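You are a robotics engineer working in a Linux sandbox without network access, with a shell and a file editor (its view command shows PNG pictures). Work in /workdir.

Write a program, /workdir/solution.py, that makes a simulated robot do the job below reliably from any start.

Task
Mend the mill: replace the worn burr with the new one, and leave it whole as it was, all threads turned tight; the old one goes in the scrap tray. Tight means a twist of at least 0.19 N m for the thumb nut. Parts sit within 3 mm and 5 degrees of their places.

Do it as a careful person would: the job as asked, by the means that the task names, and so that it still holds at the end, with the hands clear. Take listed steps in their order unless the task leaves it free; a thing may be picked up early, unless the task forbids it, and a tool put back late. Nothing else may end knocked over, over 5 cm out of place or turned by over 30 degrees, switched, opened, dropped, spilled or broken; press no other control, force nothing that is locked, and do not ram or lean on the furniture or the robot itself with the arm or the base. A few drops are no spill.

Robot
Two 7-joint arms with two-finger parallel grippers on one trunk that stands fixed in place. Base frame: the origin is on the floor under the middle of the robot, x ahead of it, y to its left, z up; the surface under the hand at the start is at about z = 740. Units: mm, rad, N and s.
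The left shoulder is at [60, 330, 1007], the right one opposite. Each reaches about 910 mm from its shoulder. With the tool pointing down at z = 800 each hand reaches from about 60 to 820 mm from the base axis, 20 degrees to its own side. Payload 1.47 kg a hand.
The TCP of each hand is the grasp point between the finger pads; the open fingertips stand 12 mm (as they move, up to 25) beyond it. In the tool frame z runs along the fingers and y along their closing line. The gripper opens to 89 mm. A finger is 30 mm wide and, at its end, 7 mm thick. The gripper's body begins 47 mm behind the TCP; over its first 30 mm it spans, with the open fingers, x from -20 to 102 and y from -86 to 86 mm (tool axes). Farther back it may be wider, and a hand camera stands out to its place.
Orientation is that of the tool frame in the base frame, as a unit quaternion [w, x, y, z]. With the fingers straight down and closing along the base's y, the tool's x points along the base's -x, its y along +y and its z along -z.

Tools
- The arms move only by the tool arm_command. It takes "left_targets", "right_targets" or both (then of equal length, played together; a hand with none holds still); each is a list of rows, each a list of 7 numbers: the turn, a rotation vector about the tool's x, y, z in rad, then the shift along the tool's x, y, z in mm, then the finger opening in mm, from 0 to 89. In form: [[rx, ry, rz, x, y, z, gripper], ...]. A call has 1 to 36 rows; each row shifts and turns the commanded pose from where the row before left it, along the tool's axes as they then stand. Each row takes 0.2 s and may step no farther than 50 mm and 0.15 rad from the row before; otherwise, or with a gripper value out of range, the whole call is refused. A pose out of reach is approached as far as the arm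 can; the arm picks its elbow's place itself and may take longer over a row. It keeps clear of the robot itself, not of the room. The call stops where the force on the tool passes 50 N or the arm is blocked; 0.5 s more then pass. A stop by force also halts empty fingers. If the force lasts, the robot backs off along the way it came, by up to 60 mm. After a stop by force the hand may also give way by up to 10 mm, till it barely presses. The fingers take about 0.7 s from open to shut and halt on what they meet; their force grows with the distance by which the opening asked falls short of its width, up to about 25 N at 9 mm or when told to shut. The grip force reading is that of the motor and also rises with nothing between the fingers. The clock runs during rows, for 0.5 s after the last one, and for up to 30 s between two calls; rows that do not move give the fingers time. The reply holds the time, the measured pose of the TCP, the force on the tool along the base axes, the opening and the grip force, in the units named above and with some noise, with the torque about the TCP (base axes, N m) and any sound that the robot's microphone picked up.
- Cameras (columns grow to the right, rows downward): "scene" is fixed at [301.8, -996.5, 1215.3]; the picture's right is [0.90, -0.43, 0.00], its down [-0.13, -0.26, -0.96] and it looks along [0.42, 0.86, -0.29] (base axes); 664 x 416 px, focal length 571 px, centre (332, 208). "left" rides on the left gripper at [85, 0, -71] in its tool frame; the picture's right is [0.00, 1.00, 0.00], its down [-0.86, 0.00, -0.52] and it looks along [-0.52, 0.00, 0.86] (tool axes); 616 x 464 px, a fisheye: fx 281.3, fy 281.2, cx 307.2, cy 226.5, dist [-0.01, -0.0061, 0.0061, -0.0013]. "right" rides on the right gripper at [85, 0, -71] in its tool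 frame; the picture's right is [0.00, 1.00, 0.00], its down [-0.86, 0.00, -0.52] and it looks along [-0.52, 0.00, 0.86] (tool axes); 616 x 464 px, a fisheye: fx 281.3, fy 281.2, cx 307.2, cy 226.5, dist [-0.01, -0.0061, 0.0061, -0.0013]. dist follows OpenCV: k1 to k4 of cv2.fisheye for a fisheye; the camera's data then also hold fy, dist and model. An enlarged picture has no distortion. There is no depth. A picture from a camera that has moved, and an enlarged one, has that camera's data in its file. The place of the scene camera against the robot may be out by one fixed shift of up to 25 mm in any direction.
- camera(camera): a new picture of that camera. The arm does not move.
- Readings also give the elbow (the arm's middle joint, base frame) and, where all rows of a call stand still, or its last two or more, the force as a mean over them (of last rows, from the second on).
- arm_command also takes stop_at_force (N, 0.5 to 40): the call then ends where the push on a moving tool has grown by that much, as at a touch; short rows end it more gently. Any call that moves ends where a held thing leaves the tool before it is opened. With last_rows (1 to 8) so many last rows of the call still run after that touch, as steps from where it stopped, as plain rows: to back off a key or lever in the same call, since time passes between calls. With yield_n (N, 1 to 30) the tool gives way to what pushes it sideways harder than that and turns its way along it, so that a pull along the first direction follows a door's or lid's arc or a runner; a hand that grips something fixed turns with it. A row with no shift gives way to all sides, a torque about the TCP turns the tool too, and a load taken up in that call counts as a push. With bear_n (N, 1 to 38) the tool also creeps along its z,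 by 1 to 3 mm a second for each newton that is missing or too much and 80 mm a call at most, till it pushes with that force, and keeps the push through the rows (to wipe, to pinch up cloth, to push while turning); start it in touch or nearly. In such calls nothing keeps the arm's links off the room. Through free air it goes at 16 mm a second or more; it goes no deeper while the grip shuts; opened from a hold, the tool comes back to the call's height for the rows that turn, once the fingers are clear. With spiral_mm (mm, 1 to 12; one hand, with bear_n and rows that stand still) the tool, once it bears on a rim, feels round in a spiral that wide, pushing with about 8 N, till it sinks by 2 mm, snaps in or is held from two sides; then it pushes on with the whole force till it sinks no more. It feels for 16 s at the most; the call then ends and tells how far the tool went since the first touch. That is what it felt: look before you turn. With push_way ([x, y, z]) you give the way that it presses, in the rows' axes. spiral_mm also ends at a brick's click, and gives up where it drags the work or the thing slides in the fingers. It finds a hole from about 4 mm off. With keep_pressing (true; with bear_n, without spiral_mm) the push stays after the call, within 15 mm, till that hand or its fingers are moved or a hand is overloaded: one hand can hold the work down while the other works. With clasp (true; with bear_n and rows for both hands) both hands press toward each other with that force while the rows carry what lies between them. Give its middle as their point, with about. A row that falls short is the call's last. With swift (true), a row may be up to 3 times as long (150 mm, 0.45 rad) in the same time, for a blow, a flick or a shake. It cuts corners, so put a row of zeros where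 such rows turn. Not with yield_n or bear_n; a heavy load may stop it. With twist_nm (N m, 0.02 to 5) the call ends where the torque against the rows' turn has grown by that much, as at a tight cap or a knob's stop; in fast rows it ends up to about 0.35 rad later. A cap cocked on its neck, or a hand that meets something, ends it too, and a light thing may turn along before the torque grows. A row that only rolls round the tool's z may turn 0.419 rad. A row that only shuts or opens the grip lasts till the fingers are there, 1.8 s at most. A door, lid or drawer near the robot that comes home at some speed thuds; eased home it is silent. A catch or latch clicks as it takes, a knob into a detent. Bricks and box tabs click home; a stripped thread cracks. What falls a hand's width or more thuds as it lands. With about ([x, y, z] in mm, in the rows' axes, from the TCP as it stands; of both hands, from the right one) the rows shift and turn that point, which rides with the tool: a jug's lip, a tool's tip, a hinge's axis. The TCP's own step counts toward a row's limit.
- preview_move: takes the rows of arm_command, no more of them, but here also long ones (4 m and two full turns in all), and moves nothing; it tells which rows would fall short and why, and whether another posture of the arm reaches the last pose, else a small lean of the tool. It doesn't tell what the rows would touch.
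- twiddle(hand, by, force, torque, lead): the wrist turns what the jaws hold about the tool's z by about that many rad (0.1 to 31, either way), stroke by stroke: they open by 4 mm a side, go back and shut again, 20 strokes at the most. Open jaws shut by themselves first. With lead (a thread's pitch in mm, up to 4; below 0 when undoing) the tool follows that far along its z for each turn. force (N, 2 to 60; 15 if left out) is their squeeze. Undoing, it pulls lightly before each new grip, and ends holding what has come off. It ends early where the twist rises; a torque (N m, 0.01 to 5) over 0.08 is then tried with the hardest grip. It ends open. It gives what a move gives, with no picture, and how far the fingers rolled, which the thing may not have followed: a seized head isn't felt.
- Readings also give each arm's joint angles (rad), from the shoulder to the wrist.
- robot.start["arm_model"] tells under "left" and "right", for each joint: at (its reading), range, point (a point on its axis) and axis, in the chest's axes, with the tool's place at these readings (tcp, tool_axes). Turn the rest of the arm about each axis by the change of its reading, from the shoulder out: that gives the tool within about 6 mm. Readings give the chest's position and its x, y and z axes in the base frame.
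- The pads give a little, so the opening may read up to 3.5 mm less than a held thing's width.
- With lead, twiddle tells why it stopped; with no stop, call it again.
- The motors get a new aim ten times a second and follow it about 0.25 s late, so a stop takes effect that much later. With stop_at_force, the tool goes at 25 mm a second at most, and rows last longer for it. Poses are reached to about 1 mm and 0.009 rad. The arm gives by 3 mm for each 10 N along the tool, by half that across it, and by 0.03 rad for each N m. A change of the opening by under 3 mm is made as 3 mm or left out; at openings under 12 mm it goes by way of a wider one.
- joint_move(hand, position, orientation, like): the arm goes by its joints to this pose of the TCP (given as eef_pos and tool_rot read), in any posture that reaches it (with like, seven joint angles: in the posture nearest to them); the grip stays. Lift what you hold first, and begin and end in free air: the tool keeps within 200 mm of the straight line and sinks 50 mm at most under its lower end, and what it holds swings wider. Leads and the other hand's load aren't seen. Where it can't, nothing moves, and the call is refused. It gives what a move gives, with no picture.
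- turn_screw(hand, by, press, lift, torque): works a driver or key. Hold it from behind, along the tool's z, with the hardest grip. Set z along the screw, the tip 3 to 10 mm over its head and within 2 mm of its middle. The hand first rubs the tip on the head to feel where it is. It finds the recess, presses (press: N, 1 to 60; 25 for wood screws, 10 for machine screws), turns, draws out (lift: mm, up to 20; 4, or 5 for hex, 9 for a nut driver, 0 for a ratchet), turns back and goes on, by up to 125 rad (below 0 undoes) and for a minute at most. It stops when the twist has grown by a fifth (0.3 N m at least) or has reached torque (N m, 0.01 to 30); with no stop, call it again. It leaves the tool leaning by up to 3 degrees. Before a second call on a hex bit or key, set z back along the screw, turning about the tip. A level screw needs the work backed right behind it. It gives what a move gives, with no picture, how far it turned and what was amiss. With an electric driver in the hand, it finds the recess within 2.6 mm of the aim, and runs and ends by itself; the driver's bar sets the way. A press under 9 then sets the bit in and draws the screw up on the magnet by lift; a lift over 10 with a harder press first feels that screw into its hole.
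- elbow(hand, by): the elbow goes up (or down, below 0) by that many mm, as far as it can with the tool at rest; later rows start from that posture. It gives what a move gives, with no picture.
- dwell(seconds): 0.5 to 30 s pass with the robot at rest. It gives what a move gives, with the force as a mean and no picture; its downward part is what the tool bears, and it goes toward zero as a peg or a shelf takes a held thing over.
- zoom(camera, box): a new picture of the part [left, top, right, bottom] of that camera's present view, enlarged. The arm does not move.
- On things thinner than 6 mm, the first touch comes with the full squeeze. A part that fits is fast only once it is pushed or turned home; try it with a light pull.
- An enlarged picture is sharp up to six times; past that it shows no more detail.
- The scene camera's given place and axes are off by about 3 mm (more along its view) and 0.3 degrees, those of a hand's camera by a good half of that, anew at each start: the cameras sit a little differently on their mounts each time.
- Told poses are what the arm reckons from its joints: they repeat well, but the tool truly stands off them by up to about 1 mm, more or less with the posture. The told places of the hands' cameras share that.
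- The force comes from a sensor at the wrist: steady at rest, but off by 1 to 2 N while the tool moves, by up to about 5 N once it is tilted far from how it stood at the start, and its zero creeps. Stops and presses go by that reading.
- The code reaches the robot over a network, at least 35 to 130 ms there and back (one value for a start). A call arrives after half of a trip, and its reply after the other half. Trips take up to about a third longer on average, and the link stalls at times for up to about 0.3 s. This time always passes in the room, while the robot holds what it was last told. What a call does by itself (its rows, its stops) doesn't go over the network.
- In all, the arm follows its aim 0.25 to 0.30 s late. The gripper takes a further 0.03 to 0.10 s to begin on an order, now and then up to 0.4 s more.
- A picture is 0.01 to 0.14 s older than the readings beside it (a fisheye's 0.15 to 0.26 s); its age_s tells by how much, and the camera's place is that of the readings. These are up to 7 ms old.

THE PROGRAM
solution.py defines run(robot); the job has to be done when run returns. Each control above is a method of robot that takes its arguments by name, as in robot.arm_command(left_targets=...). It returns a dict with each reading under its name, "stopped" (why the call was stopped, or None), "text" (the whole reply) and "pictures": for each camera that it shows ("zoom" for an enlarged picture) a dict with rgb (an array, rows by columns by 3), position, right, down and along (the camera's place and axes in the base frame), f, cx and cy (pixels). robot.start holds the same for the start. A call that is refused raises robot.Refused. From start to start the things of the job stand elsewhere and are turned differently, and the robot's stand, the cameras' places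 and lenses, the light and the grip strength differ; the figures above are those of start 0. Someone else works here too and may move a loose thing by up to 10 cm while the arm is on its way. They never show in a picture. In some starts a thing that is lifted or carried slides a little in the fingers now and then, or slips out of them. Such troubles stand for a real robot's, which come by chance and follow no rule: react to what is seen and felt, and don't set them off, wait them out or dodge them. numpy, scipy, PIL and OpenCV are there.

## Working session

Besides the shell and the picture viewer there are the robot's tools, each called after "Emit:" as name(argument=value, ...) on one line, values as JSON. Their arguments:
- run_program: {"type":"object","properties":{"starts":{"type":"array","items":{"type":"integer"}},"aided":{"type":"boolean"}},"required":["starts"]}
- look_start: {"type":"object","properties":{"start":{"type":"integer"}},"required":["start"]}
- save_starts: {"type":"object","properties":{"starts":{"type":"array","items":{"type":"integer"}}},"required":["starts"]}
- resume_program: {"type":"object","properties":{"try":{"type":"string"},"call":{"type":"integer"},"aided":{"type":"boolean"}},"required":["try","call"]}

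Start 0 reads:
clock: 0.0
left_eef_pos: [373.0, 117.7, 1127.0]
left_tool_rot: [0.0, 0.001, 1.0, 0.0]
left_force: [0.0, -0.1, 0.0]
left_wrist_torque: [0.01, 0.0, 0.0]
left_opening: 88.9
left_grasp_force: 0.0
left_joint angles: [0.857, -0.326, -0.209, 1.904, -0.066, 1.557, -2.482]
left_elbow: [38.1, 372.0, 1301.0]
right_eef_pos: [346.7, -182.5, 1100.9]
right_tool_rot: [0.0, 0.001, 1.0, 0.001]
right_force: [0.0, 0.0, 0.0]
right_wrist_torque: [0.0, 0.0, 0.0]
right_opening: 88.9
right_grasp_force: 0.0
right_joint angles: [0.99, -0.569, -0.363, 2.135, -0.192, 1.543, -2.456]
right_elbow: [11.9, -437.1, 1280.2]
chest position: [0.0, 0.1, 1007.1]
chest axes: [[1.0, 0.0, 0.0], [0.0, 1.0, 0.0], [0.0, 0.0, 1.0]]
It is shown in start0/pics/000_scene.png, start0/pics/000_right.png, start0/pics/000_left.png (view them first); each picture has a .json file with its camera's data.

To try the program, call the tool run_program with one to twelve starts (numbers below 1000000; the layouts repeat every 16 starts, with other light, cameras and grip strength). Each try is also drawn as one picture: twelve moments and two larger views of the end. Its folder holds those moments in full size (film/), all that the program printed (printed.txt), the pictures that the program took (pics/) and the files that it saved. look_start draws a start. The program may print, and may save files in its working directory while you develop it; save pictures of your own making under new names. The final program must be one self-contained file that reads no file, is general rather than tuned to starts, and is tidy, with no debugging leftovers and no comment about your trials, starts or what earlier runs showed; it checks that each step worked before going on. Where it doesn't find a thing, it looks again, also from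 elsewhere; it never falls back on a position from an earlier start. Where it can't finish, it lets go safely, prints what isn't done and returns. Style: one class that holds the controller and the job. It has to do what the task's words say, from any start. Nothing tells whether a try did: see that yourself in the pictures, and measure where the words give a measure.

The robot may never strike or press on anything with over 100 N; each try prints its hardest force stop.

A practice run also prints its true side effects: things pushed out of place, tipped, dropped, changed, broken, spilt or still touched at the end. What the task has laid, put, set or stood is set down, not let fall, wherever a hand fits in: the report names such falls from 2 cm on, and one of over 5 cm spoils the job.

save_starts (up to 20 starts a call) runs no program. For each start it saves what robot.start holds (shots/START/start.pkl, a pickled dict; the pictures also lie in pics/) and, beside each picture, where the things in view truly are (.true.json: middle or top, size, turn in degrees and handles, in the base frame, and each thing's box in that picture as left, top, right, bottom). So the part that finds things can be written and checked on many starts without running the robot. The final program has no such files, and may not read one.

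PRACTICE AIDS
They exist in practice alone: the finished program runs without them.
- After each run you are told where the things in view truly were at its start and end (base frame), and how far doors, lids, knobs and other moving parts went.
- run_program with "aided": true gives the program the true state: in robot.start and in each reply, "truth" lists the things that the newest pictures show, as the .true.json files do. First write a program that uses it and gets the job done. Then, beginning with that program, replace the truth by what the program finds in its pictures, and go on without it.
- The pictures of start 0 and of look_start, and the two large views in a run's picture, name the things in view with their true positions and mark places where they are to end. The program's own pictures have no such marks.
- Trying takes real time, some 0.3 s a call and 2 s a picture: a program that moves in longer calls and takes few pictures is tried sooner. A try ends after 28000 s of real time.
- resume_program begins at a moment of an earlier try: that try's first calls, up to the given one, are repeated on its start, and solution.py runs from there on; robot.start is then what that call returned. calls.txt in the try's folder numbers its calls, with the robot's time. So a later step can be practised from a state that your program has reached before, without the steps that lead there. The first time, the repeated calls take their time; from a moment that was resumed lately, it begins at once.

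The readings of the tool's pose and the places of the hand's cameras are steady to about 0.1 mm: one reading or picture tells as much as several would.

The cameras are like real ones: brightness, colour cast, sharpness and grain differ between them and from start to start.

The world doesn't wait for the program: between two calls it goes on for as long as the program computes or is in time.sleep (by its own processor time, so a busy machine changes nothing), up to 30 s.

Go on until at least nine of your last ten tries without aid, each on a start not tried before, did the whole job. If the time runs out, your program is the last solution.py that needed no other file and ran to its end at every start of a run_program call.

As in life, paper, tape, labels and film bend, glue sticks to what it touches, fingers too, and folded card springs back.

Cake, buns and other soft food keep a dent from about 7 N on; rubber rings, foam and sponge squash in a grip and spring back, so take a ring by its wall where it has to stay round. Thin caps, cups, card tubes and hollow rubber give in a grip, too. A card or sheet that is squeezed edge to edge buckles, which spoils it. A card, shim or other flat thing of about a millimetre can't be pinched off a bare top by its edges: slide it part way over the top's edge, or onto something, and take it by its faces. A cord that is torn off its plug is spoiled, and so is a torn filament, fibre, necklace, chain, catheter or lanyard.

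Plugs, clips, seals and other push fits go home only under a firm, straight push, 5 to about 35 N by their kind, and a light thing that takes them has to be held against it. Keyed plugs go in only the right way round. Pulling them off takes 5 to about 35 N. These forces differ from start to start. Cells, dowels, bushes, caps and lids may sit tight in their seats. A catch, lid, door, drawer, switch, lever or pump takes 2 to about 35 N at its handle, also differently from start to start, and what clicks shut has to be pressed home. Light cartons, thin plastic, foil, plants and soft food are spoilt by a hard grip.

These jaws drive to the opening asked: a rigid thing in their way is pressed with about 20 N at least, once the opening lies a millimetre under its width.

```bash
cd /workdir; ls -laR . | head -60; nproc; free -g; python3 -c "import cv2, scipy, numpy; print(cv2.__version__, scipy.__version__, numpy.__version__)"; for f in start0/pics/*.json; do echo $f; cat $f; echo; done
```

```text
.:
total 16
drwxr-xr-x  4 agent agent 4096 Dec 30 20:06 .
drwxr-xr-x 22 root  root  4096 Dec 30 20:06 ..
drwxr-xr-x  2 agent agent 4096 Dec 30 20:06 pics
drwxr-xr-x  3 agent agent 4096 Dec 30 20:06 start0

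./pics:
total 8
drwxr-xr-x 2 agent agent 4096 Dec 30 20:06 .
drwxr-xr-x 4 agent agent 4096 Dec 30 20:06 ..

./start0:
total 12
drwxr-xr-x 3 agent agent 4096 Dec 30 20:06 .
drwxr-xr-x 4 agent agent 4096 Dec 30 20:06 ..
drwxr-xr-x 2 agent agent 4096 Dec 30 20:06 pics

./start0/pics:
total 1192
drwxr-xr-x 2 agent agent   4096 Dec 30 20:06 .
drwxr-xr-x 3 agent agent   4096 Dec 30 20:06 ..
-rw-r--r-- 1 agent agent    270 Jan  1  1970 000_left.json
-rw-r--r-- 1 agent agent 407587 Jan  1  1970 000_left.png
-rw-r--r-- 1 agent agent    269 Jan  1  1970 000_right.json
-rw-r--r-- 1 agent agent 416519 Jan  1  1970 000_right.png
-rw-r--r-- 1 agent agent    196 Jan  1  1970 000_scene.json
-rw-r--r-- 1 agent agent 370107 Jan  1  1970 000_scene.png
2
               total        used        free      shared  buff/cache   available
Mem:               3           0           3           0           0           3
Swap:              0           0           0
4.12.0 1.16.1 2.3.5
start0/pics/000_left.json
{"position": [288.0, 117.8, 1196.3], "right": [0.002, 1.0, -0.0008], "down": [0.8551, -0.0012, 0.5184], "along": [0.5184, -0.0017, -0.8551], "f": 281.3, "cx": 307.2, "cy": 226.5, "fy": 281.2, "dist": [-0.01, -0.0061, 0.0061, -0.0013], "model": "fisheye", "age_s": 0.164}
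start0/pics/000_right.json
{"position": [263.0, -182.0, 1171.2], "right": [0.0012, 1.0, 0.001], "down": [0.8551, -0.0016, 0.5185], "along": [0.5185, 0.0003, -0.8551], "f": 281.3, "cx": 307.2, "cy": 226.5, "fy": 281.2, "dist": [-0.01, -0.0061, 0.0061, -0.0013], "model": "fisheye", "age_s": 0.186}
start0/pics/000_scene.json
{"position": [301.8, -996.5, 1215.3], "right": [0.9005, -0.4348, 0.0], "down": [-0.1274, -0.2637, -0.9562], "along": [0.4158, 0.861, -0.2929], "f": 571.4, "cx": 332.0, "cy": 208.0, "age_s": 0.062}
```

View /workdir/start0/pics/000_scene.png

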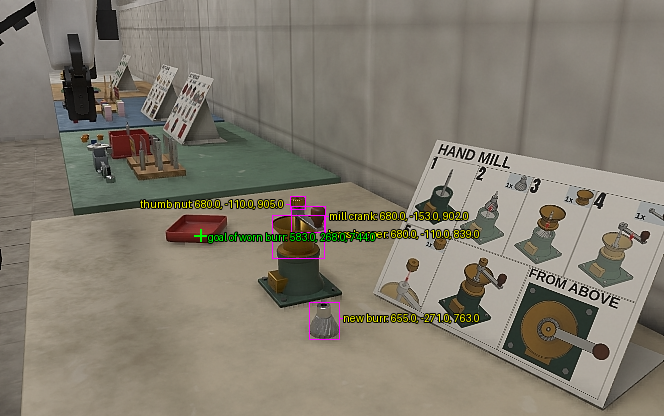

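View /workdir/start0/pics/000_right.png

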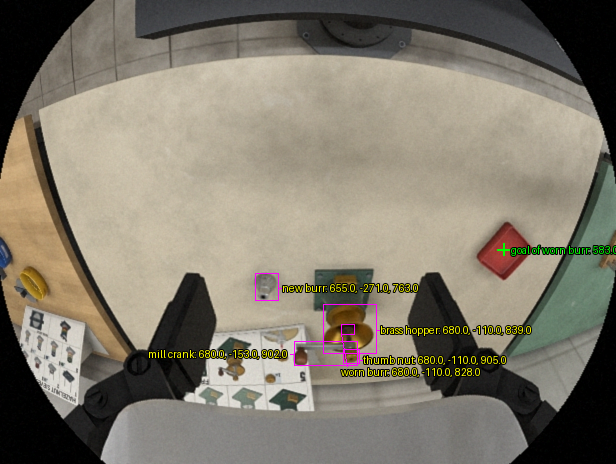

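View /workdir/start0/pics/000_left.png

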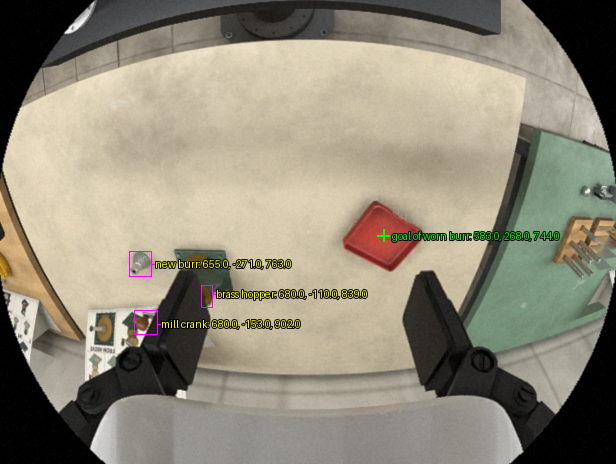

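Emit:
save_starts(starts=[0,1,2,3,4,5,6,7,8,9,10,11,12,13,14,15])

```text
shots/0: start.pkl, pics/000_scene.true.json, pics/000_right.true.json, pics/000_left.true.json
shots/1: start.pkl, pics/000_scene.true.json, pics/000_right.true.json, pics/000_left.true.json
shots/2: start.pkl, pics/000_scene.true.json, pics/000_right.true.json, pics/000_left.true.json
shots/3: start.pkl, pics/000_scene.true.json, pics/000_right.true.json, pics/000_left.true.json
shots/4: start.pkl, pics/000_scene.true.json, pics/000_right.true.json, pics/000_left.true.json
shots/5: start.pkl, pics/000_scene.true.json, pics/000_right.true.json, pics/000_left.true.json
shots/6: start.pkl, pics/000_scene.true.json, pics/000_right.true.json, pics/000_left.true.json
shots/7: start.pkl, pics/000_scene.true.json, pics/000_right.true.json, pics/000_left.true.json
shots/8: start.pkl, pics/000_scene.true.json, pics/000_right.true.json, pics/000_left.true.json
shots/9: start.pkl, pics/000_scene.true.json, pics/000_right.true.json, pics/000_left.true.json
shots/10: start.pkl, pics/000_scene.true.json, pics/000_right.true.json, pics/000_left.true.json
shots/11: start.pkl, pics/000_scene.true.json, pics/000_right.true.json, pics/000_left.true.json
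shots/12: start.pkl, pics/000_scene.true.json, pics/000_right.true.json, pics/000_left.true.json
shots/13: start.pkl, pics/000_scene.true.json, pics/000_right.true.json, pics/000_left.true.json
shots/14: start.pkl, pics/000_scene.true.json, pics/000_right.true.json, pics/000_left.true.json
shots/15: start.pkl, pics/000_scene.true.json, pics/000_right.true.json, pics/000_left.true.json
```

```bash
cd /workdir; ls -R shots | head -30; ls pics | head; cat shots/0/pics/*.true.json
```

```text
shots:
0
1
10
11
12
13
14
15
2
3
4
5
6
7
8
9

shots/0:
pics
start.pkl

shots/0/pics:
000_left.json
000_left.png
000_left.true.json
000_right.json
000_right.png
000_right.true.json
000_scene.json
{"time_s": 0.0, "things": [{"name": "new burr", "centre": [655.0, -271.0, 763.0], "size": [48.0, 46.0, 46.0], "yaw": -21.0, "tilt": 0, "foot_top_z": [740.0, 786.0], "box": [129, 251, 151, 276]}, {"name": "brass hopper", "centre": [680.0, -110.0, 839.0], "size": [92.0, 92.0, 60.0], "yaw": -90.0, "tilt": 0, "foot_top_z": [809.0, 869.0], "box": [201, 285, 212, 307]}, {"name": "mill crank", "centre": [680.0, -153.0, 902.0], "size": [110.0, 24.0, 38.0], "yaw": -90.0, "tilt": 0, "foot_top_z": [883.0, 921.0], "box": [134, 310, 157, 334]}, {"name": "thumb nut", "centre": [680.0, -110.0, 905.0], "size": [26.0, 26.0, 17.0], "yaw": -90.0, "tilt": 0, "foot_top_z": [897.0, 914.0]}, {"name": "worn burr", "centre": [680.0, -110.0, 828.0], "size": [48.0, 46.0, 46.0], "yaw": -90.0, "tilt": 0, "foot_top_z": [805.0, 851.0]}, {"name": "scrap", "top": [583.0, 268.0, 744.0], "size": [124.0, 104.0], "yaw": -121.0}]}{"time_s": 0.0, "things": [{"name": "new burr", "centre": [655.0, -271.0, 763.0], "size": [48.0, 46.0, 46.0], "yaw": -21.0, "tilt": 0, "foot_top_z": [740.0, 786.0], "box": [255, 273, 278, 300]}, {"name":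 "brass hopper", "centre": [680.0, -110.0, 839.0], "size": [92.0, 92.0, 60.0], "yaw": -90.0, "tilt": 0, "foot_top_z": [809.0, 869.0], "box": [323, 304, 376, 353]}, {"name": "mill crank", "centre": [680.0, -153.0, 902.0], "size": [110.0, 24.0, 38.0], "yaw": -90.0, "tilt": 0, "foot_top_z": [883.0, 921.0], "box": [294, 341, 357, 365]}, {"name": "thumb nut", "centre": [680.0, -110.0, 905.0], "size": [26.0, 26.0, 17.0], "yaw": -90.0, "tilt": 0, "foot_top_z": [897.0, 914.0], "box": [343, 349, 359, 363]}, {"name": "worn burr", "centre": [680.0, -110.0, 828.0], "size": [48.0, 46.0, 46.0], "yaw": -90.0, "tilt": 0, "foot_top_z": [805.0, 851.0], "box": [341, 324, 354, 334]}, {"name": "scrap", "top": [583.0, 268.0, 744.0], "size": [124.0, 104.0], "yaw": -121.0}]}{"time_s": 0.0, "things": [{"name": "new burr", "centre": [655.0, -271.0, 763.0], "size": [48.0, 46.0, 46.0], "yaw": -21.0, "tilt": 0, "foot_top_z": [740.0, 786.0], "box": [309, 302, 339, 339]}, {"name": "brass hopper", "centre": [680.0, -110.0, 839.0], "size": [92.0, 92.0, 60.0], "yaw": -90.0, "tilt": 0, "foot_top_z": [809.0, 869.0], "box": [272, 215, 324, 258]}, {"name": "mill crank", "centre": [680.0, -153.0, 902.0], "size": [110.0, 24.0, 38.0], "yaw": -90.0, "tilt": 0, "foot_top_z": [883.0, 921.0], "box": [291, 206, 325, 232]}, {"name": "thumb nut", "centre": [680.0, -110.0, 905.0], "size": [26.0, 26.0, 17.0], "yaw": -90.0, "tilt": 0, "foot_top_z": [897.0, 914.0], "box": [290, 196, 305, 209]}, {"name": "worn burr", "centre": [680.0, -110.0, 828.0], "size": [48.0, 46.0, 46.0], "yaw": -90.0, "tilt": 0, "foot_top_z": [805.0, 851.0]}, {"name": "scrap", "top": [583.0, 268.0, 744.0], "size": [124.0, 104.0], "yaw": -121.0}]}
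```

```bash
cd /workdir; cat > show.py <<'E'
import json,pickle,numpy as np
for s in range(16):
    d=pickle.load(open(f'shots/{s}/start.pkl','rb'))
    t=json.load(open(f'shots/{s}/pics/000_scene.true.json'))
    print('---',s, 'L',d['left_eef_pos'],'R',d['right_eef_pos'],'cam',np.round(d['pictures']['scene']['position']))
    for th in t['things']:
        print('   ',th['name'],th.get('centre',th.get('top')),th['size'],th['yaw'],th.get('foot_top_z'))
d=pickle.load(open(f'shots/0/start.pkl','rb'))
for k,v in d.items():
    if k!='pictures': print(k,v)
print({k:{a:(b if a!='rgb' else b.shape) for a,b in v.items()} for k,v in d['pictures'].items()})
E
python3 show.py
python3 - <<'E'
from PIL import Image
for cam in ['scene','right','left']:
    ims=[Image.open(f'/workdir/shots/{s}/pics/000_{cam}.png') for s in range(16)]
    w,h=ims[0].size
    for part in range(2):
        M=Image.new('RGB',(w*3,h*3))
        for i,im in enumerate(ims[part*8:part*8+8]): M.paste(im,((i%3)*w,(i//3)*h))
        M.save(f'/tmp/m_{cam}{part}.png')
E
```

```text
--- 0 L [373.0, 117.7, 1127.0] R [346.7, -182.5, 1100.9] cam [ 302. -996. 1215.]
    new burr [655.0, -271.0, 763.0] [48.0, 46.0, 46.0] -21.0 [740.0, 786.0]
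    brass hopper [680.0, -110.0, 839.0] [92.0, 92.0, 60.0] -90.0 [809.0, 869.0]
    mill crank [680.0, -153.0, 902.0] [110.0, 24.0, 38.0] -90.0 [883.0, 921.0]
    thumb nut [680.0, -110.0, 905.0] [26.0, 26.0, 17.0] -90.0 [897.0, 914.0]
    worn burr [680.0, -110.0, 828.0] [48.0, 46.0, 46.0] -90.0 [805.0, 851.0]
    scrap [583.0, 268.0, 744.0] [124.0, 104.0] -121.0 None
--- 1 L [371.5, 123.9, 1111.7] R [341.3, -192.6, 1148.4] cam [ 188. -958. 1316.]
    new burr [709.0, -311.0, 763.0] [48.0, 46.0, 46.0] 55.0 [740.0, 786.0]
    brass hopper [630.0, -110.0, 839.0] [92.0, 92.0, 60.0] -90.0 [809.0, 869.0]
    mill crank [630.0, -153.0, 902.0] [110.0, 24.0, 38.0] -90.0 [883.0, 921.0]
    thumb nut [630.0, -110.0, 905.0] [26.0, 26.0, 17.0] -90.0 [897.0, 914.0]
    worn burr [630.0, -110.0, 828.0] [48.0, 46.0, 46.0] -90.0 [805.0, 851.0]
    scrap [536.0, 254.0, 744.0] [124.0, 104.0] -85.0 None
    scrap tray [536.0, 254.0, 752.0] [130.0, 110.0, 25.0] -85.0 [740.0, 765.0]
--- 2 L [336.2, 199.7, 1123.2] R [370.7, -126.7, 1109.7] cam [  93. -900. 1166.]
    new burr [736.0, -70.0, 763.0] [48.0, 46.0, 46.0] -176.0 [740.0, 786.0]
    brass hopper [630.0, -10.0, 839.0] [92.0, 92.0, 60.0] -90.0 [809.0, 869.0]
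    mill crank [630.0, -53.0, 902.0] [110.0, 24.0, 38.0] -90.0 [883.0, 921.0]
    thumb nut [630.0, -10.0, 905.0] [26.0, 26.0, 17.0] -90.0 [897.0, 914.0]
    worn burr [630.0, -10.0, 828.0] [48.0, 46.0, 46.0] -90.0 [805.0, 851.0]
    scrap [476.0, 398.0, 744.0] [124.0, 104.0] -76.0 None
    scrap tray [476.0, 398.0, 752.0] [130.0, 110.0, 25.0] -76.0 [740.0, 765.0]
--- 3 L [413.6, 207.5, 1159.4] R [406.8, -220.5, 1089.9] cam [ 213. -907. 1297.]
    new burr [534.0, -170.0, 763.0] [48.0, 46.0, 46.0] 54.0 [740.0, 786.0]
    brass hopper [630.0, -60.0, 839.0] [92.0, 92.0, 60.0] -90.0 [809.0, 869.0]
    mill crank [630.0, -103.0, 902.0] [110.0, 24.0, 38.0] -90.0 [883.0, 921.0]
    thumb nut [630.0, -60.0, 905.0] [26.0, 26.0, 17.0] -90.0 [897.0, 914.0]
    worn burr [630.0, -60.0, 828.0] [48.0, 46.0, 46.0] -90.0 [805.0, 851.0]
    scrap [622.0, 381.0, 744.0] [124.0, 104.0] -87.0 None
--- 4 L [340.8, 192.6, 1119.2] R [365.1, -140.9, 1141.9] cam [ -51. 1123. 1280.]
    new burr [667.0, -224.0, 763.0] [48.0, 46.0, 46.0] 15.0 [740.0, 786.0]
    brass hopper [630.0, -10.0, 839.0] [92.0, 92.0, 60.0] -90.0 [809.0, 869.0]
    mill crank [630.0, -53.0, 902.0] [110.0, 24.0, 38.0] -90.0 [883.0, 921.0]
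    thumb nut [630.0, -10.0, 905.0] [26.0, 26.0, 17.0] -90.0 [897.0, 914.0]
    worn burr [630.0, -10.0, 828.0] [48.0, 46.0, 46.0] -90.0 [805.0, 851.0]
    scrap [562.0, 375.0, 744.0] [124.0, 104.0] -68.0 None
--- 5 L [370.9, 125.6, 1177.6] R [328.9, -211.3, 1177.0] cam [  462. -1037.  1225.]
    new burr [749.0, -268.0, 763.0] [48.0, 46.0, 46.0] 0.0 [740.0, 786.0]
    brass hopper [630.0, -60.0, 839.0] [92.0, 92.0, 60.0] -90.0 [809.0, 869.0]
    mill crank [630.0, -103.0, 902.0] [110.0, 24.0, 38.0] -90.0 [883.0, 921.0]
    thumb nut [630.0, -60.0, 905.0] [26.0, 26.0, 17.0] -90.0 [897.0, 914.0]
    worn burr [630.0, -60.0, 828.0] [48.0, 46.0, 46.0] -90.0 [805.0, 851.0]
    scrap [596.0, 277.0, 744.0] [124.0, 104.0] -113.0 None
--- 6 L [374.3, 115.0, 1186.5] R [360.1, -153.8, 1146.3] cam [  88. -889. 1241.]
    new burr [443.0, -148.0, 763.0] [48.0, 46.0, 46.0] -129.0 [740.0, 786.0]
    brass hopper [630.0, -60.0, 839.0] [92.0, 92.0, 60.0] -90.0 [809.0, 869.0]
    mill crank [630.0, -103.0, 902.0] [110.0, 24.0, 38.0] -90.0 [883.0, 921.0]
    thumb nut [630.0, -60.0, 905.0] [26.0, 26.0, 17.0] -90.0 [897.0, 914.0]
    worn burr [630.0, -60.0, 828.0] [48.0, 46.0, 46.0] -90.0 [805.0, 851.0]
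    scrap [628.0, 373.0, 744.0] [124.0, 104.0] -125.0 None
--- 7 L [378.8, 99.1, 1140.1] R [414.3, -206.2, 1092.3] cam [  36.  585. 1239.]
    new burr [607.0, -302.0, 763.0] [48.0, 46.0, 46.0] -10.0 [740.0, 786.0]
    brass hopper [630.0, -110.0, 839.0] [92.0, 92.0, 60.0] -90.0 [809.0, 869.0]
    mill crank [630.0, -153.0, 902.0] [110.0, 24.0, 38.0] -90.0 [883.0, 921.0]
    thumb nut [630.0, -110.0, 905.0] [26.0, 26.0, 17.0] -90.0 [897.0, 914.0]
    worn burr [630.0, -110.0, 828.0] [48.0, 46.0, 46.0] -90.0 [805.0, 851.0]
    scrap [619.0, 211.0, 744.0] [124.0, 104.0] -101.0 None
--- 8 L [323.2, 220.8, 1197.4] R [371.5, -124.1, 1105.0] cam [ 500. -896. 1261.]
    new burr [591.0, -83.0, 763.0] [48.0, 46.0, 46.0] 66.0 [740.0, 786.0]
    brass hopper [630.0, 40.0, 839.0] [92.0, 92.0, 60.0] -90.0 [809.0, 869.0]
    mill crank [630.0, -3.0, 902.0] [110.0, 24.0, 38.0] -90.0 [883.0, 921.0]
    thumb nut [630.0, 40.0, 905.0] [26.0, 26.0, 17.0] -90.0 [897.0, 914.0]
    worn burr [630.0, 40.0, 828.0] [48.0, 46.0, 46.0] -90.0 [805.0, 851.0]
    scrap [431.0, 402.0, 744.0] [124.0, 104.0] -85.0 None
--- 9 L [376.9, 109.0, 1116.0] R [349.1, -177.1, 1180.6] cam [  306. -1082.  1381.]
    new burr [821.0, -169.0, 763.0] [48.0, 46.0, 46.0] -142.0 [740.0, 786.0]
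    brass hopper [680.0, -160.0, 839.0] [92.0, 92.0, 60.0] -90.0 [809.0, 869.0]
    mill crank [680.0, -203.0, 902.0] [110.0, 24.0, 38.0] -90.0 [883.0, 921.0]
    thumb nut [680.0, -160.0, 905.0] [26.0, 26.0, 17.0] -90.0 [897.0, 914.0]
    worn burr [680.0, -160.0, 828.0] [48.0, 46.0, 46.0] -90.0 [805.0, 851.0]
    scrap [522.0, 212.0, 744.0] [124.0, 104.0] -84.0 None
    scrap tray [522.0, 212.0, 752.0] [130.0, 110.0, 25.0] -84.0 [740.0, 765.0]
--- 10 L [413.5, 207.9, 1091.4] R [365.9, -139.3, 1102.5] cam [ -20. 1074. 1222.]
    new burr [582.0, -264.0, 763.0] [48.0, 46.0, 46.0] -148.0 [740.0, 786.0]
    brass hopper [630.0, -10.0, 839.0] [92.0, 92.0, 60.0] -90.0 [809.0, 869.0]
    mill crank [630.0, -53.0, 902.0] [110.0, 24.0, 38.0] -90.0 [883.0, 921.0]
    thumb nut [630.0, -10.0, 905.0] [26.0, 26.0, 17.0] -90.0 [897.0, 914.0]
    worn burr [630.0, -10.0, 828.0] [48.0, 46.0, 46.0] -90.0 [805.0, 851.0]
    scrap [573.0, 317.0, 744.0] [124.0, 104.0] -138.0 None
    scrap tray [573.0, 317.0, 752.0] [130.0, 110.0, 25.0] -138.0 [740.0, 765.0]
--- 11 L [361.8, 150.1, 1135.7] R [440.3, -226.6, 1127.0] cam [ 203. -974. 1300.]
    new burr [630.0, -239.0, 763.0] [48.0, 46.0, 46.0] -140.0 [740.0, 786.0]
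    brass hopper [680.0, -110.0, 839.0] [92.0, 92.0, 60.0] -90.0 [809.0, 869.0]
    mill crank [680.0, -153.0, 902.0] [110.0, 24.0, 38.0] -90.0 [883.0, 921.0]
    thumb nut [680.0, -110.0, 905.0] [26.0, 26.0, 17.0] -90.0 [897.0, 914.0]
    worn burr [680.0, -110.0, 828.0] [48.0, 46.0, 46.0] -90.0 [805.0, 851.0]
    scrap [603.0, 367.0, 744.0] [124.0, 104.0] -120.0 None
--- 12 L [384.4, 75.2, 1118.7] R [350.6, -174.2, 1186.9] cam [  353. -1037.  1289.]
    new burr [662.0, -217.0, 763.0] [48.0, 46.0, 46.0] 18.0 [740.0, 786.0]
    brass hopper [630.0, -110.0, 839.0] [92.0, 92.0, 60.0] -90.0 [809.0, 869.0]
    mill crank [630.0, -153.0, 902.0] [110.0, 24.0, 38.0] -90.0 [883.0, 921.0]
    thumb nut [630.0, -110.0, 905.0] [26.0, 26.0, 17.0] -90.0 [897.0, 914.0]
    worn burr [630.0, -110.0, 828.0] [48.0, 46.0, 46.0] -90.0 [805.0, 851.0]
    scrap [413.0, 194.0, 744.0] [124.0, 104.0] -128.0 None
    scrap tray [413.0, 194.0, 752.0] [130.0, 110.0, 25.0] -128.0 [740.0, 765.0]
--- 13 L [366.1, 139.1, 1129.6] R [350.9, -174.3, 1149.3] cam [  496. -1004.  1178.]
    new burr [627.0, -311.0, 763.0] [48.0, 46.0, 46.0] 70.0 [740.0, 786.0]
    brass hopper [680.0, -110.0, 839.0] [92.0, 92.0, 60.0] -90.0 [809.0, 869.0]
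    mill crank [680.0, -153.0, 902.0] [110.0, 24.0, 38.0] -90.0 [883.0, 921.0]
    thumb nut [680.0, -110.0, 905.0] [26.0, 26.0, 17.0] -90.0 [897.0, 914.0]
    worn burr [680.0, -110.0, 828.0] [48.0, 46.0, 46.0] -90.0 [805.0, 851.0]
    scrap [696.0, 260.0, 744.0] [124.0, 104.0] -138.0 None
--- 14 L [324.4, 219.1, 1131.8] R [382.3, -87.5, 1196.1] cam [ 173. -716. 1347.]
    new burr [641.0, -121.0, 763.0] [48.0, 46.0, 46.0] 180.0 [740.0, 786.0]
    brass hopper [630.0, 40.0, 839.0] [92.0, 92.0, 60.0] -90.0 [809.0, 869.0]
    mill crank [630.0, -3.0, 902.0] [110.0, 24.0, 38.0] -90.0 [883.0, 921.0]
    thumb nut [630.0, 40.0, 905.0] [26.0, 26.0, 17.0] -90.0 [897.0, 914.0]
    worn burr [630.0, 40.0, 828.0] [48.0, 46.0, 46.0] -90.0 [805.0, 851.0]
    scrap [485.0, 496.0, 744.0] [124.0, 104.0] -73.0 None
--- 15 L [343.9, 188.1, 1175.1] R [361.4, -148.8, 1193.2] cam [ 183.  836. 1348.]
    new burr [615.0, -215.0, 763.0] [48.0, 46.0, 46.0] -98.0 [740.0, 786.0]
    brass hopper [630.0, -10.0, 839.0] [92.0, 92.0, 60.0] -90.0 [809.0, 869.0]
    mill crank [630.0, -53.0, 902.0] [110.0, 24.0, 38.0] -90.0 [883.0, 921.0]
    thumb nut [630.0, -10.0, 905.0] [26.0, 26.0, 17.0] -90.0 [897.0, 914.0]
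    worn burr [630.0, -10.0, 828.0] [48.0, 46.0, 46.0] -90.0 [805.0, 851.0]
    scrap [441.0, 332.0, 744.0] [124.0, 104.0] -76.0 None
stopped None
text clock: 0.0
left_eef_pos: [373.0, 117.7, 1127.0]
left_tool_rot: [0.0, 0.001, 1.0, 0.0]
left_force: [0.0, -0.1, 0.0]
left_wrist_torque: [0.01, 0.0, 0.0]
left_opening: 88.9
left_grasp_force: 0.0
left_joint angles: [0.857, -0.326, -0.209, 1.904, -0.066, 1.557, -2.482]
left_elbow: [38.1, 372.0, 1301.0]
right_eef_pos: [346.7, -182.5, 1100.9]
right_tool_rot: [0.0, 0.001, 1.0, 0.001]
right_force: [0.0, 0.0, 0.0]
right_wrist_torque: [0.0, 0.0, 0.0]
right_opening: 88.9
right_grasp_force: 0.0
right_joint angles: [0.99, -0.569, -0.363, 2.135, -0.192, 1.543, -2.456]
right_elbow: [11.9, -437.1, 1280.2]
chest position: [0.0, 0.1, 1007.1]
chest axes: [[1.0, 0.0, 0.0], [0.0, 1.0, 0.0], [0.0, 0.0, 1.0]]
clock 0.0
left_eef_pos [373.0, 117.7, 1127.0]
left_tool_rot [0.0, 0.001, 1.0, 0.0]
left_force [0.0, -0.1, 0.0]
left_wrist_torque [0.01, 0.0, 0.0]
left_opening 88.9
left_grasp_force 0.0
left_joint angles [0.857, -0.326, -0.209, 1.904, -0.066, 1.557, -2.482]
left_elbow [38.1, 372.0, 1301.0]
right_eef_pos [346.7, -182.5, 1100.9]
right_tool_rot [0.0, 0.001, 1.0, 0.001]
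right_force [0.0, 0.0, 0.0]
right_wrist_torque [0.0, 0.0, 0.0]
right_opening 88.9
right_grasp_force 0.0
right_joint angles [0.99, -0.569, -0.363, 2.135, -0.192, 1.543, -2.456]
right_elbow [11.9, -437.1, 1280.2]
chest position [0.0, 0.1, 1007.1]
chest axes [[1.0, 0.0, 0.0], [0.0, 1.0, 0.0], [0.0, 0.0, 1.0]]
arm_model {'left': {'at': [0.85783, -0.32707, -0.20857, 1.90485, -0.06632, 1.55648, -2.48238], 'range': [[-3.05433, 3.05433], [-2.02458, 2.05949], [-3.05433, 3.05433], [-0.05236, 3.15905], [-3.05433, 3.05433], [-1.65806, 3.10669], [-3.05433, 3.05433]], 'point': [[60.0, 330.0, 0.0], [60.0, 330.0, 0.0], [-1.6, 401.2, 277.5], [38.5, 371.5, 294.0], [312.8, 164.8, 366.7], [312.8, 164.8, 366.7], [372.9, 118.1, 269.7]], 'axis': [[0.0, 0.0, -1.0], [0.7564, 0.6541, 0.0], [0.2102, -0.243, -0.947], [0.6117, 0.7883, -0.0665], [-0.7894, 0.6137, 0.0135], [0.6138, 0.7895, -0.0002], [-0.0005, 0.0006, 1.0]], 'slides': [False, False, False, False, False, False, False], 'tcp': [373.0, 118.0, 119.9], 'tool_axes': [[-1.0, 0.0017, -0.0005], [0.0017, 1.0, -0.0006], [0.0005, -0.0006, -1.0]]}, 'right': {'at': [0.98995, -0.5681, -0.36303, 2.13506, -0.19146, 1.54357, -2.45515], 'range': [[-3.05433, 3.05433], [-2.02458, 2.05949], [-3.05433, 3.05433], [-0.05236, 3.15905], [-3.05433, 3.05433], [-1.65806, 3.10669], [-3.05433, 3.05433]], 'point': [[60.0, -330.0, 0.0], [60.0, -330.0, 0.0], [-26.5, -461.8, 247.0], [11.8, -437.5, 273.4], [287.8, -231.0, 340.6], [287.8, -231.0, 340.6], [346.7, -182.7, 243.7]], 'axis': [[0.0, 0.0, 1.0], [-0.836, 0.5487, 0.0], [-0.2952, -0.4499, 0.8429], [-0.6174, 0.7631, 0.191], [0.774, 0.6326, -0.0257], [-0.6328, 0.7743, 0.0008], [0.0007, 0.0016, -1.0]], 'slides': [False, False, False, False, False, False, False], 'tcp': [346.8, -182.5, 93.9], 'tool_axes': [[-1.0, 0.0012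, -0.0007], [0.0012, 1.0, 0.0016], [0.0007, 0.0016, -1.0]]}}
{'scene': {'position': array([ 301.8, -996.5, 1215.3]), 'right': array([ 0.9005, -0.4348,  0.    ]), 'down': array([-0.1274, -0.2637, -0.9562]), 'along': array([ 0.4158,  0.861 , -0.2929]), 'f': 571.4, 'cx': 332.0, 'cy': 208.0, 'age_s': 0.062, 'rgb': (416, 664, 3)}, 'right': {'position': array([ 263. , -182. , 1171.2]), 'right': array([0.0012, 1.    , 0.001 ]), 'down': array([ 0.8551, -0.0016,  0.5185]), 'along': array([ 5.185e-01,  3.000e-04, -8.551e-01]), 'f': 281.3, 'cx': 307.2, 'cy': 226.5, 'fy': 281.2, 'dist': array([-0.01  , -0.0061,  0.0061, -0.0013]), 'model': 'fisheye', 'age_s': 0.186, 'rgb': (464, 616, 3)}, 'left': {'position': array([ 288. ,  117.8, 1196.3]), 'right': array([ 2.e-03,  1.e+00, -8.e-04]), 'down': array([ 0.8551, -0.0012,  0.5184]), 'along': array([ 0.5184, -0.0017, -0.8551]), 'f': 281.3, 'cx': 307.2, 'cy': 226.5, 'fy': 281.2, 'dist': array([-0.01  , -0.0061,  0.0061, -0.0013]), 'model': 'fisheye', 'age_s': 0.164, 'rgb': (464, 616, 3)}}
```

View /tmp/m_scene0.png

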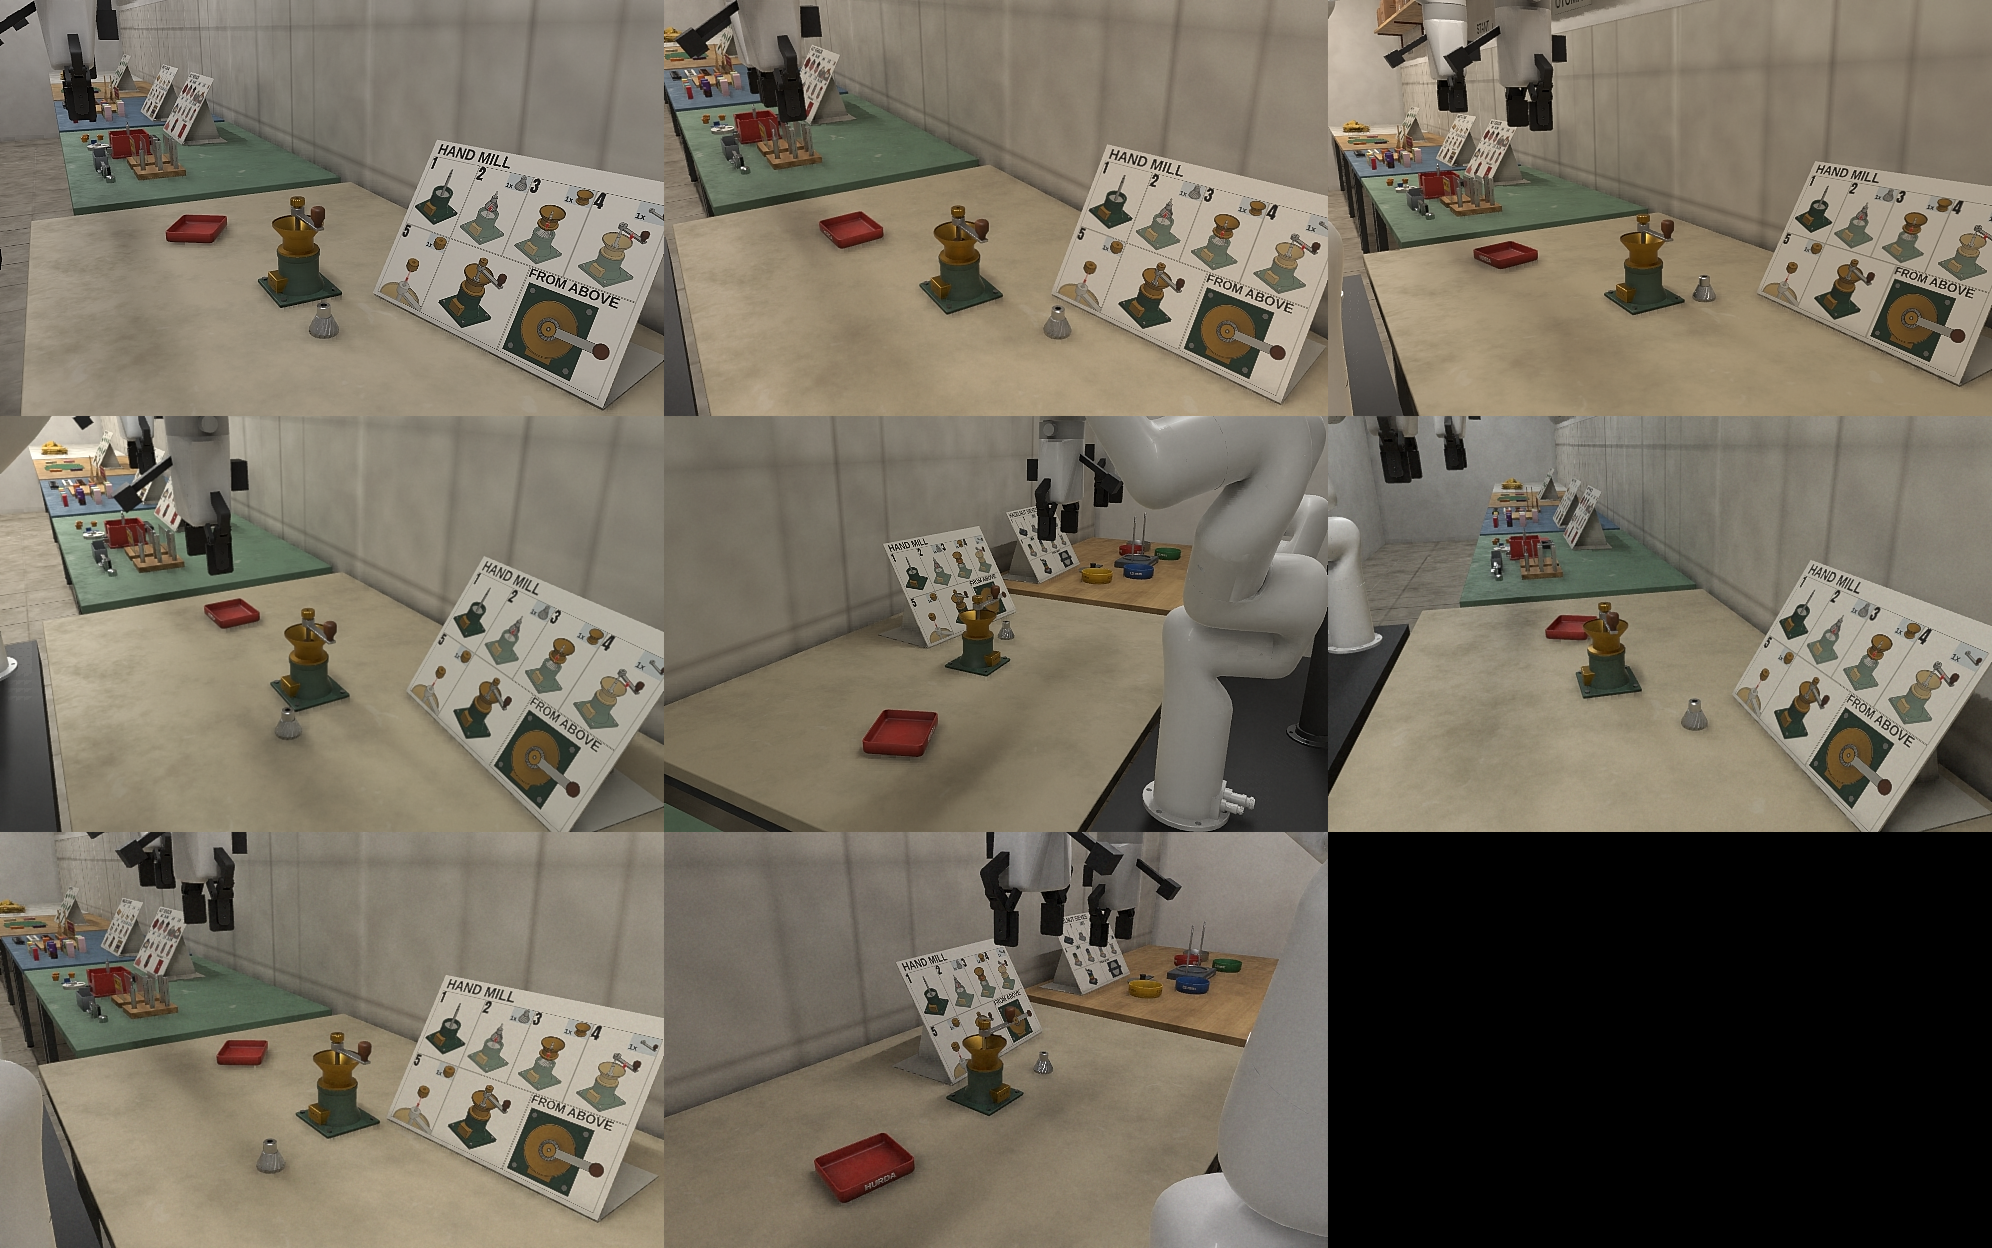

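View /tmp/m_right1.png

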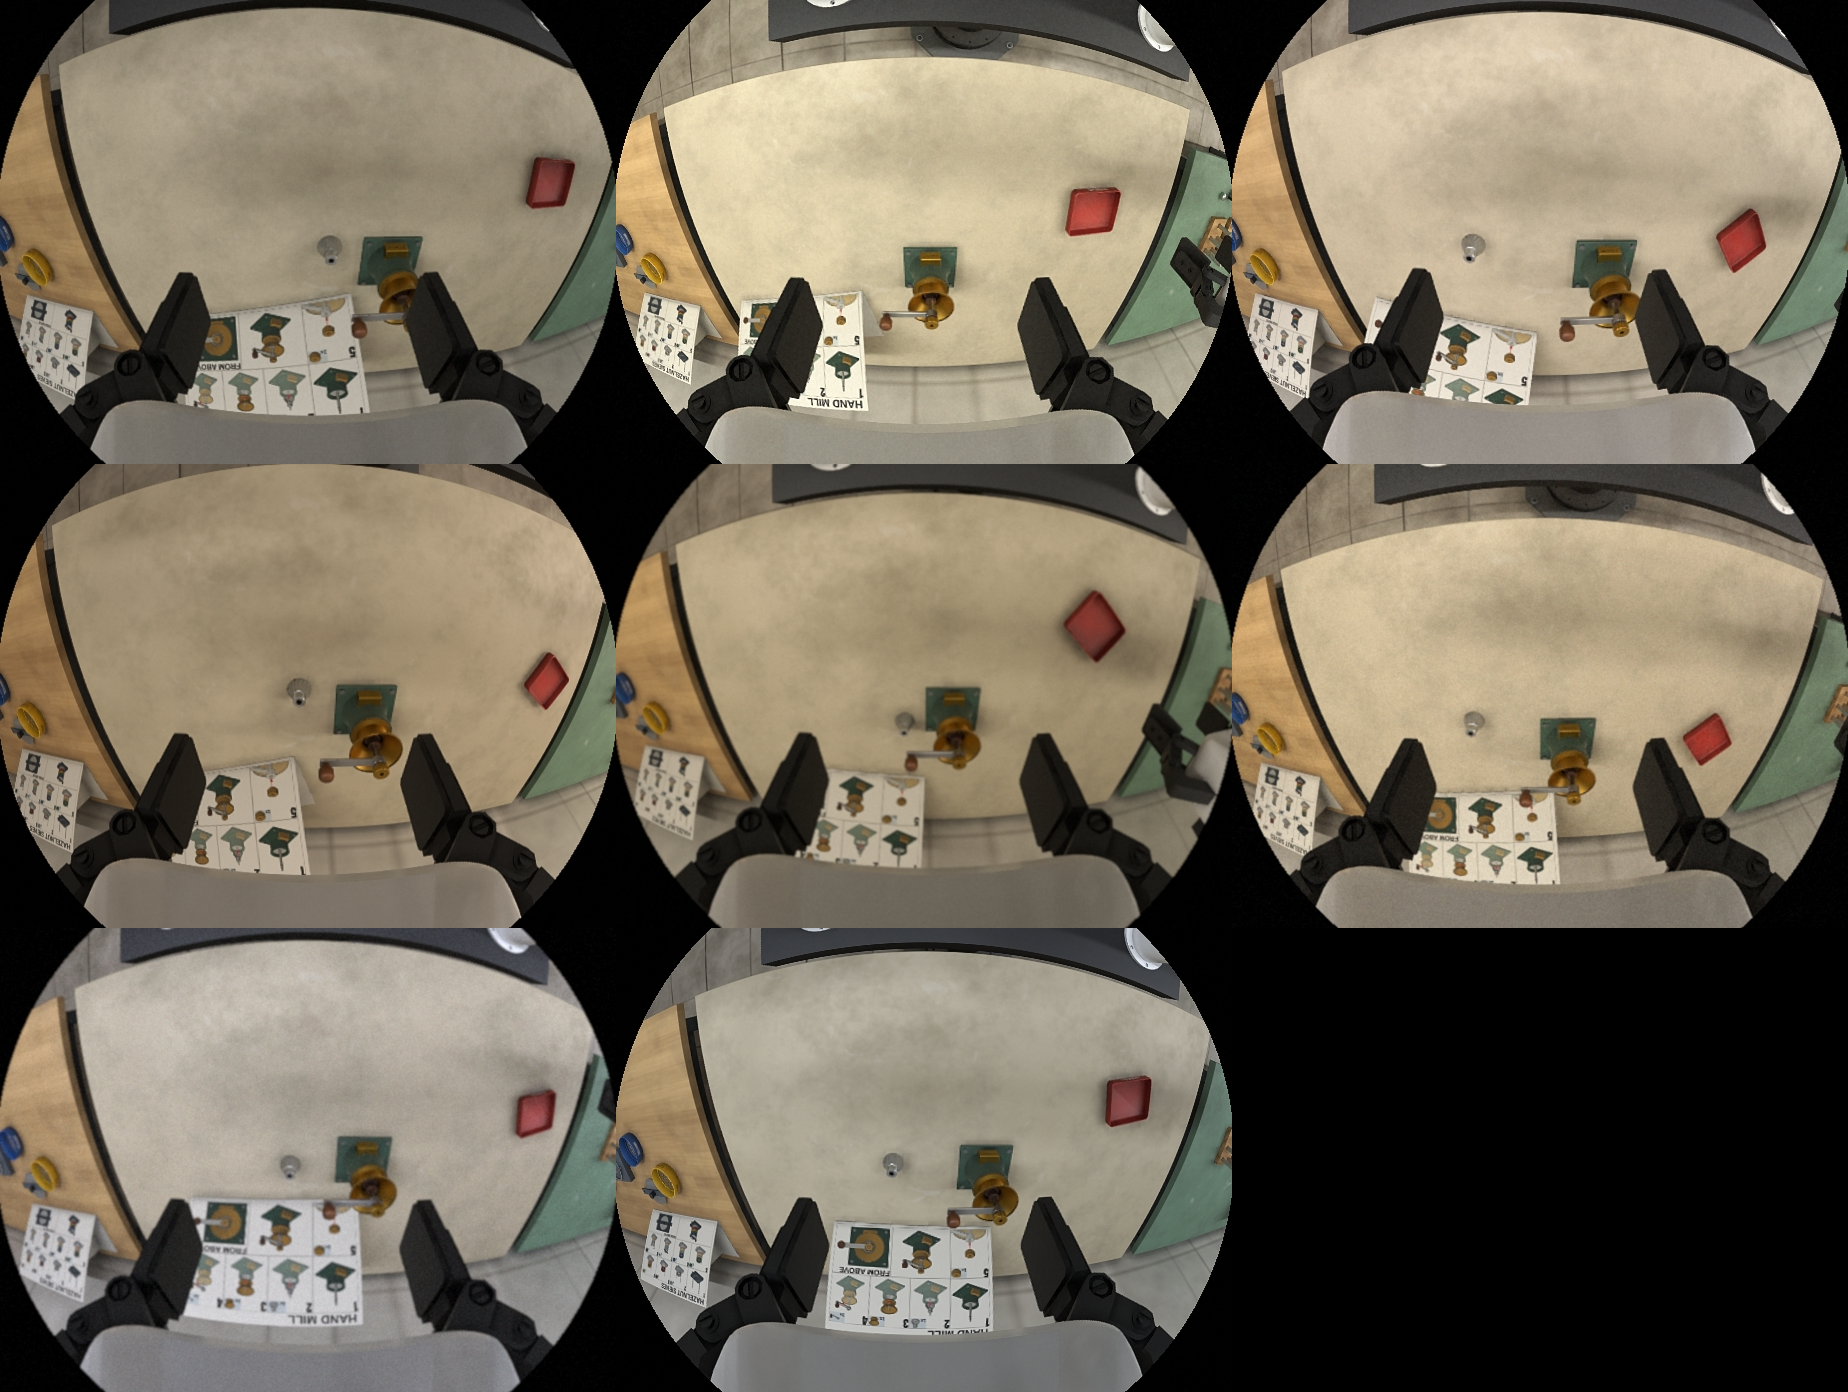

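```bash
mkdir -p /workdir/dev; cd /workdir; cat > dev/base.py <<'E'
import numpy as np, cv2, pickle
from scipy.spatial.transform import Rotation as Rot

def down(yaw=0.0, pitch=0.0):
    R0=np.diag([-1.0,1.0,-1.0])
    return Rot.from_euler('z',yaw).as_matrix()@R0@Rot.from_euler('y',pitch).as_matrix()

class B:
    def __init__(s,robot):
        s.r=robot; s.last=robot.start; s.n=0
        s.grip={h:(89.0 if robot.start[h+'_opening']>80 else 0.0) for h in('left','right')}
    def pose(s,h):
        q=s.last[h+'_tool_rot']
        return np.array(s.last[h+'_eef_pos'],float),Rot.from_quat([q[1],q[2],q[3],q[0]]).as_matrix()
    def log(s,tag,h='right'):
        d=s.last; p,R=s.pose(h)
        yaw=np.degrees(np.arctan2(-R[1,0],-R[0,0]))
        print(tag,'t',d['clock'],'p',p,'yaw %.1f'%yaw,'z',np.round(R[:,2],3),'F',d[h+'_force'],'T',d[h+'_wrist_torque'],'open',d[h+'_opening'],d[h+'_grasp_force'],'stop',d['stopped'])
    def call(s,name,**k):
        s.last=getattr(s.r,name)(**k); return s.last
    def rows(s,h,p1,R1=None,g=None,step=40,astep=0.14):
        p0,R0=s.pose(h)
        if R1 is None: R1=R0
        if g is None: g=s.grip[h]
        s.grip[h]=g
        rv=Rot.from_matrix(R0.T@R1).as_rotvec()
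        d=np.array(p1,float)-p0
        n=int(max(1,np.ceil(np.linalg.norm(d)/step),np.ceil(np.linalg.norm(rv)/astep)))
        out=[];R=R0
        for i in range(n):
            out.append([*map(float,rv/n),*map(float,R.T@d/n),float(g)])
            R=R@Rot.from_rotvec(rv/n).as_matrix()
        return out
    def move(s,h,p1,R1=None,g=None,step=40,astep=0.14,**k):
        rows=s.rows(h,p1,R1,g,step,astep)
        for i in range(0,len(rows),36):
            s.call('arm_command',**{h+'_targets':rows[i:i+36]},**k)
            if s.last['stopped']: break
        return s.last
    def hold(s,h,g,n=1,**k):
        s.grip[h]=g
        return s.call('arm_command',**{h+'_targets':[[0,0,0,0,0,0,float(g)]]*n},**k)
    def save(s,name,pic):
        cv2.imwrite(name+'.png',pic['rgb'][...,::-1]); pickle.dump(pic,open(name+'.pkl','wb'))
    def shot(s,cam,name):
        d=s.r.camera(camera=cam); s.save(name,d['pictures'][cam]); return d['pictures'][cam]
    def zoom(s,cam,box,name):
        d=s.r.zoom(camera=cam,box=[int(round(v)) for v in box]); s.save(name,d['pictures']['zoom']); return d['pictures']['zoom']
    def zoomat(s,cam,pic,P,half,name):
        u,v=project(pic,np.array(P,float)); H,W=pic['rgb'].shape[:2]
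        return s.zoom(cam,[max(0,u-half),max(0,v-half*H/W),min(W,u+half),min(H,v+half*H/W)],name)

def project(pic,P):
    d=np.asarray(P,float)-pic['position']
    x,y,z=d@pic['right'],d@pic['down'],d@pic['along']
    if pic.get('model')=='fisheye':
        r=np.hypot(x,y); t=np.arctan2(r,z); k=pic['dist']
        td=t*(1+k[0]*t**2+k[1]*t**4+k[2]*t**6+k[3]*t**8)/np.maximum(r,1e-9)
        return np.stack([pic['cx']+pic['f']*x*td,pic['cy']+pic['fy']*y*td],-1)
    return np.stack([pic['cx']+pic['f']*x/z,pic['cy']+pic.get('fy',pic['f'])*y/z],-1)
def truth(d,name):
    for t in d['truth']:
        if t['name']==name: return t
E
cat > dev/e1.py <<'E'
def run(robot):
    b=B(robot)
    print(robot.start['truth'])
    print([m for m in dir(robot) if not m.startswith('_')])
    sc=robot.start['pictures']['scene']
    b.zoom('scene',[395,135,535,235],'card1')
    b.zoom('scene',[524,150,664,290],'card2')
    b.zoom('scene',[370,215,520,335],'card3')
    b.zoom('scene',[495,260,640,400],'card4')
    b.zoom('scene',[220,190,380,315],'mill_s')
    M=np.array([680,-110,0.])
    b.move('left',[373,300,1127]); b.log('left','left')
    print(b.last['text']); print(b.last.keys(), b.last['pictures'].keys())
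    b.move('right',M+[0,0,980]); b.log('above')
    p=b.shot('right','a0'); z=b.zoomat('right',p,M+[0,-20,880],130,'a0z')
    print({k:(v if k!='rgb' else v.shape) for k,v in z.items()})
    b.move('right',M+[-130,0,900],down(0,-0.7)); b.log('side')
    p=b.shot('right','a1'); b.zoomat('right',p,M+[0,-20,850],130,'a1z')
    b.move('right',M+[-130,0,980],down(0,0)); b.log('side')
    b.move('right',[655,-271,860],down(0,0)); b.log('burr')
    p=b.shot('right','a2'); b.zoomat('right',p,[655,-271,770],60,'a2z')
    b.move('right',[740,-271,860],down(0,0)); b.log('burr')
    p=b.shot('right','a3'); b.zoomat('right',p,[655,-271,770],60,'a3z')
E
cat dev/base.py dev/e1.py > solution.py
```

```text
(no output)
```

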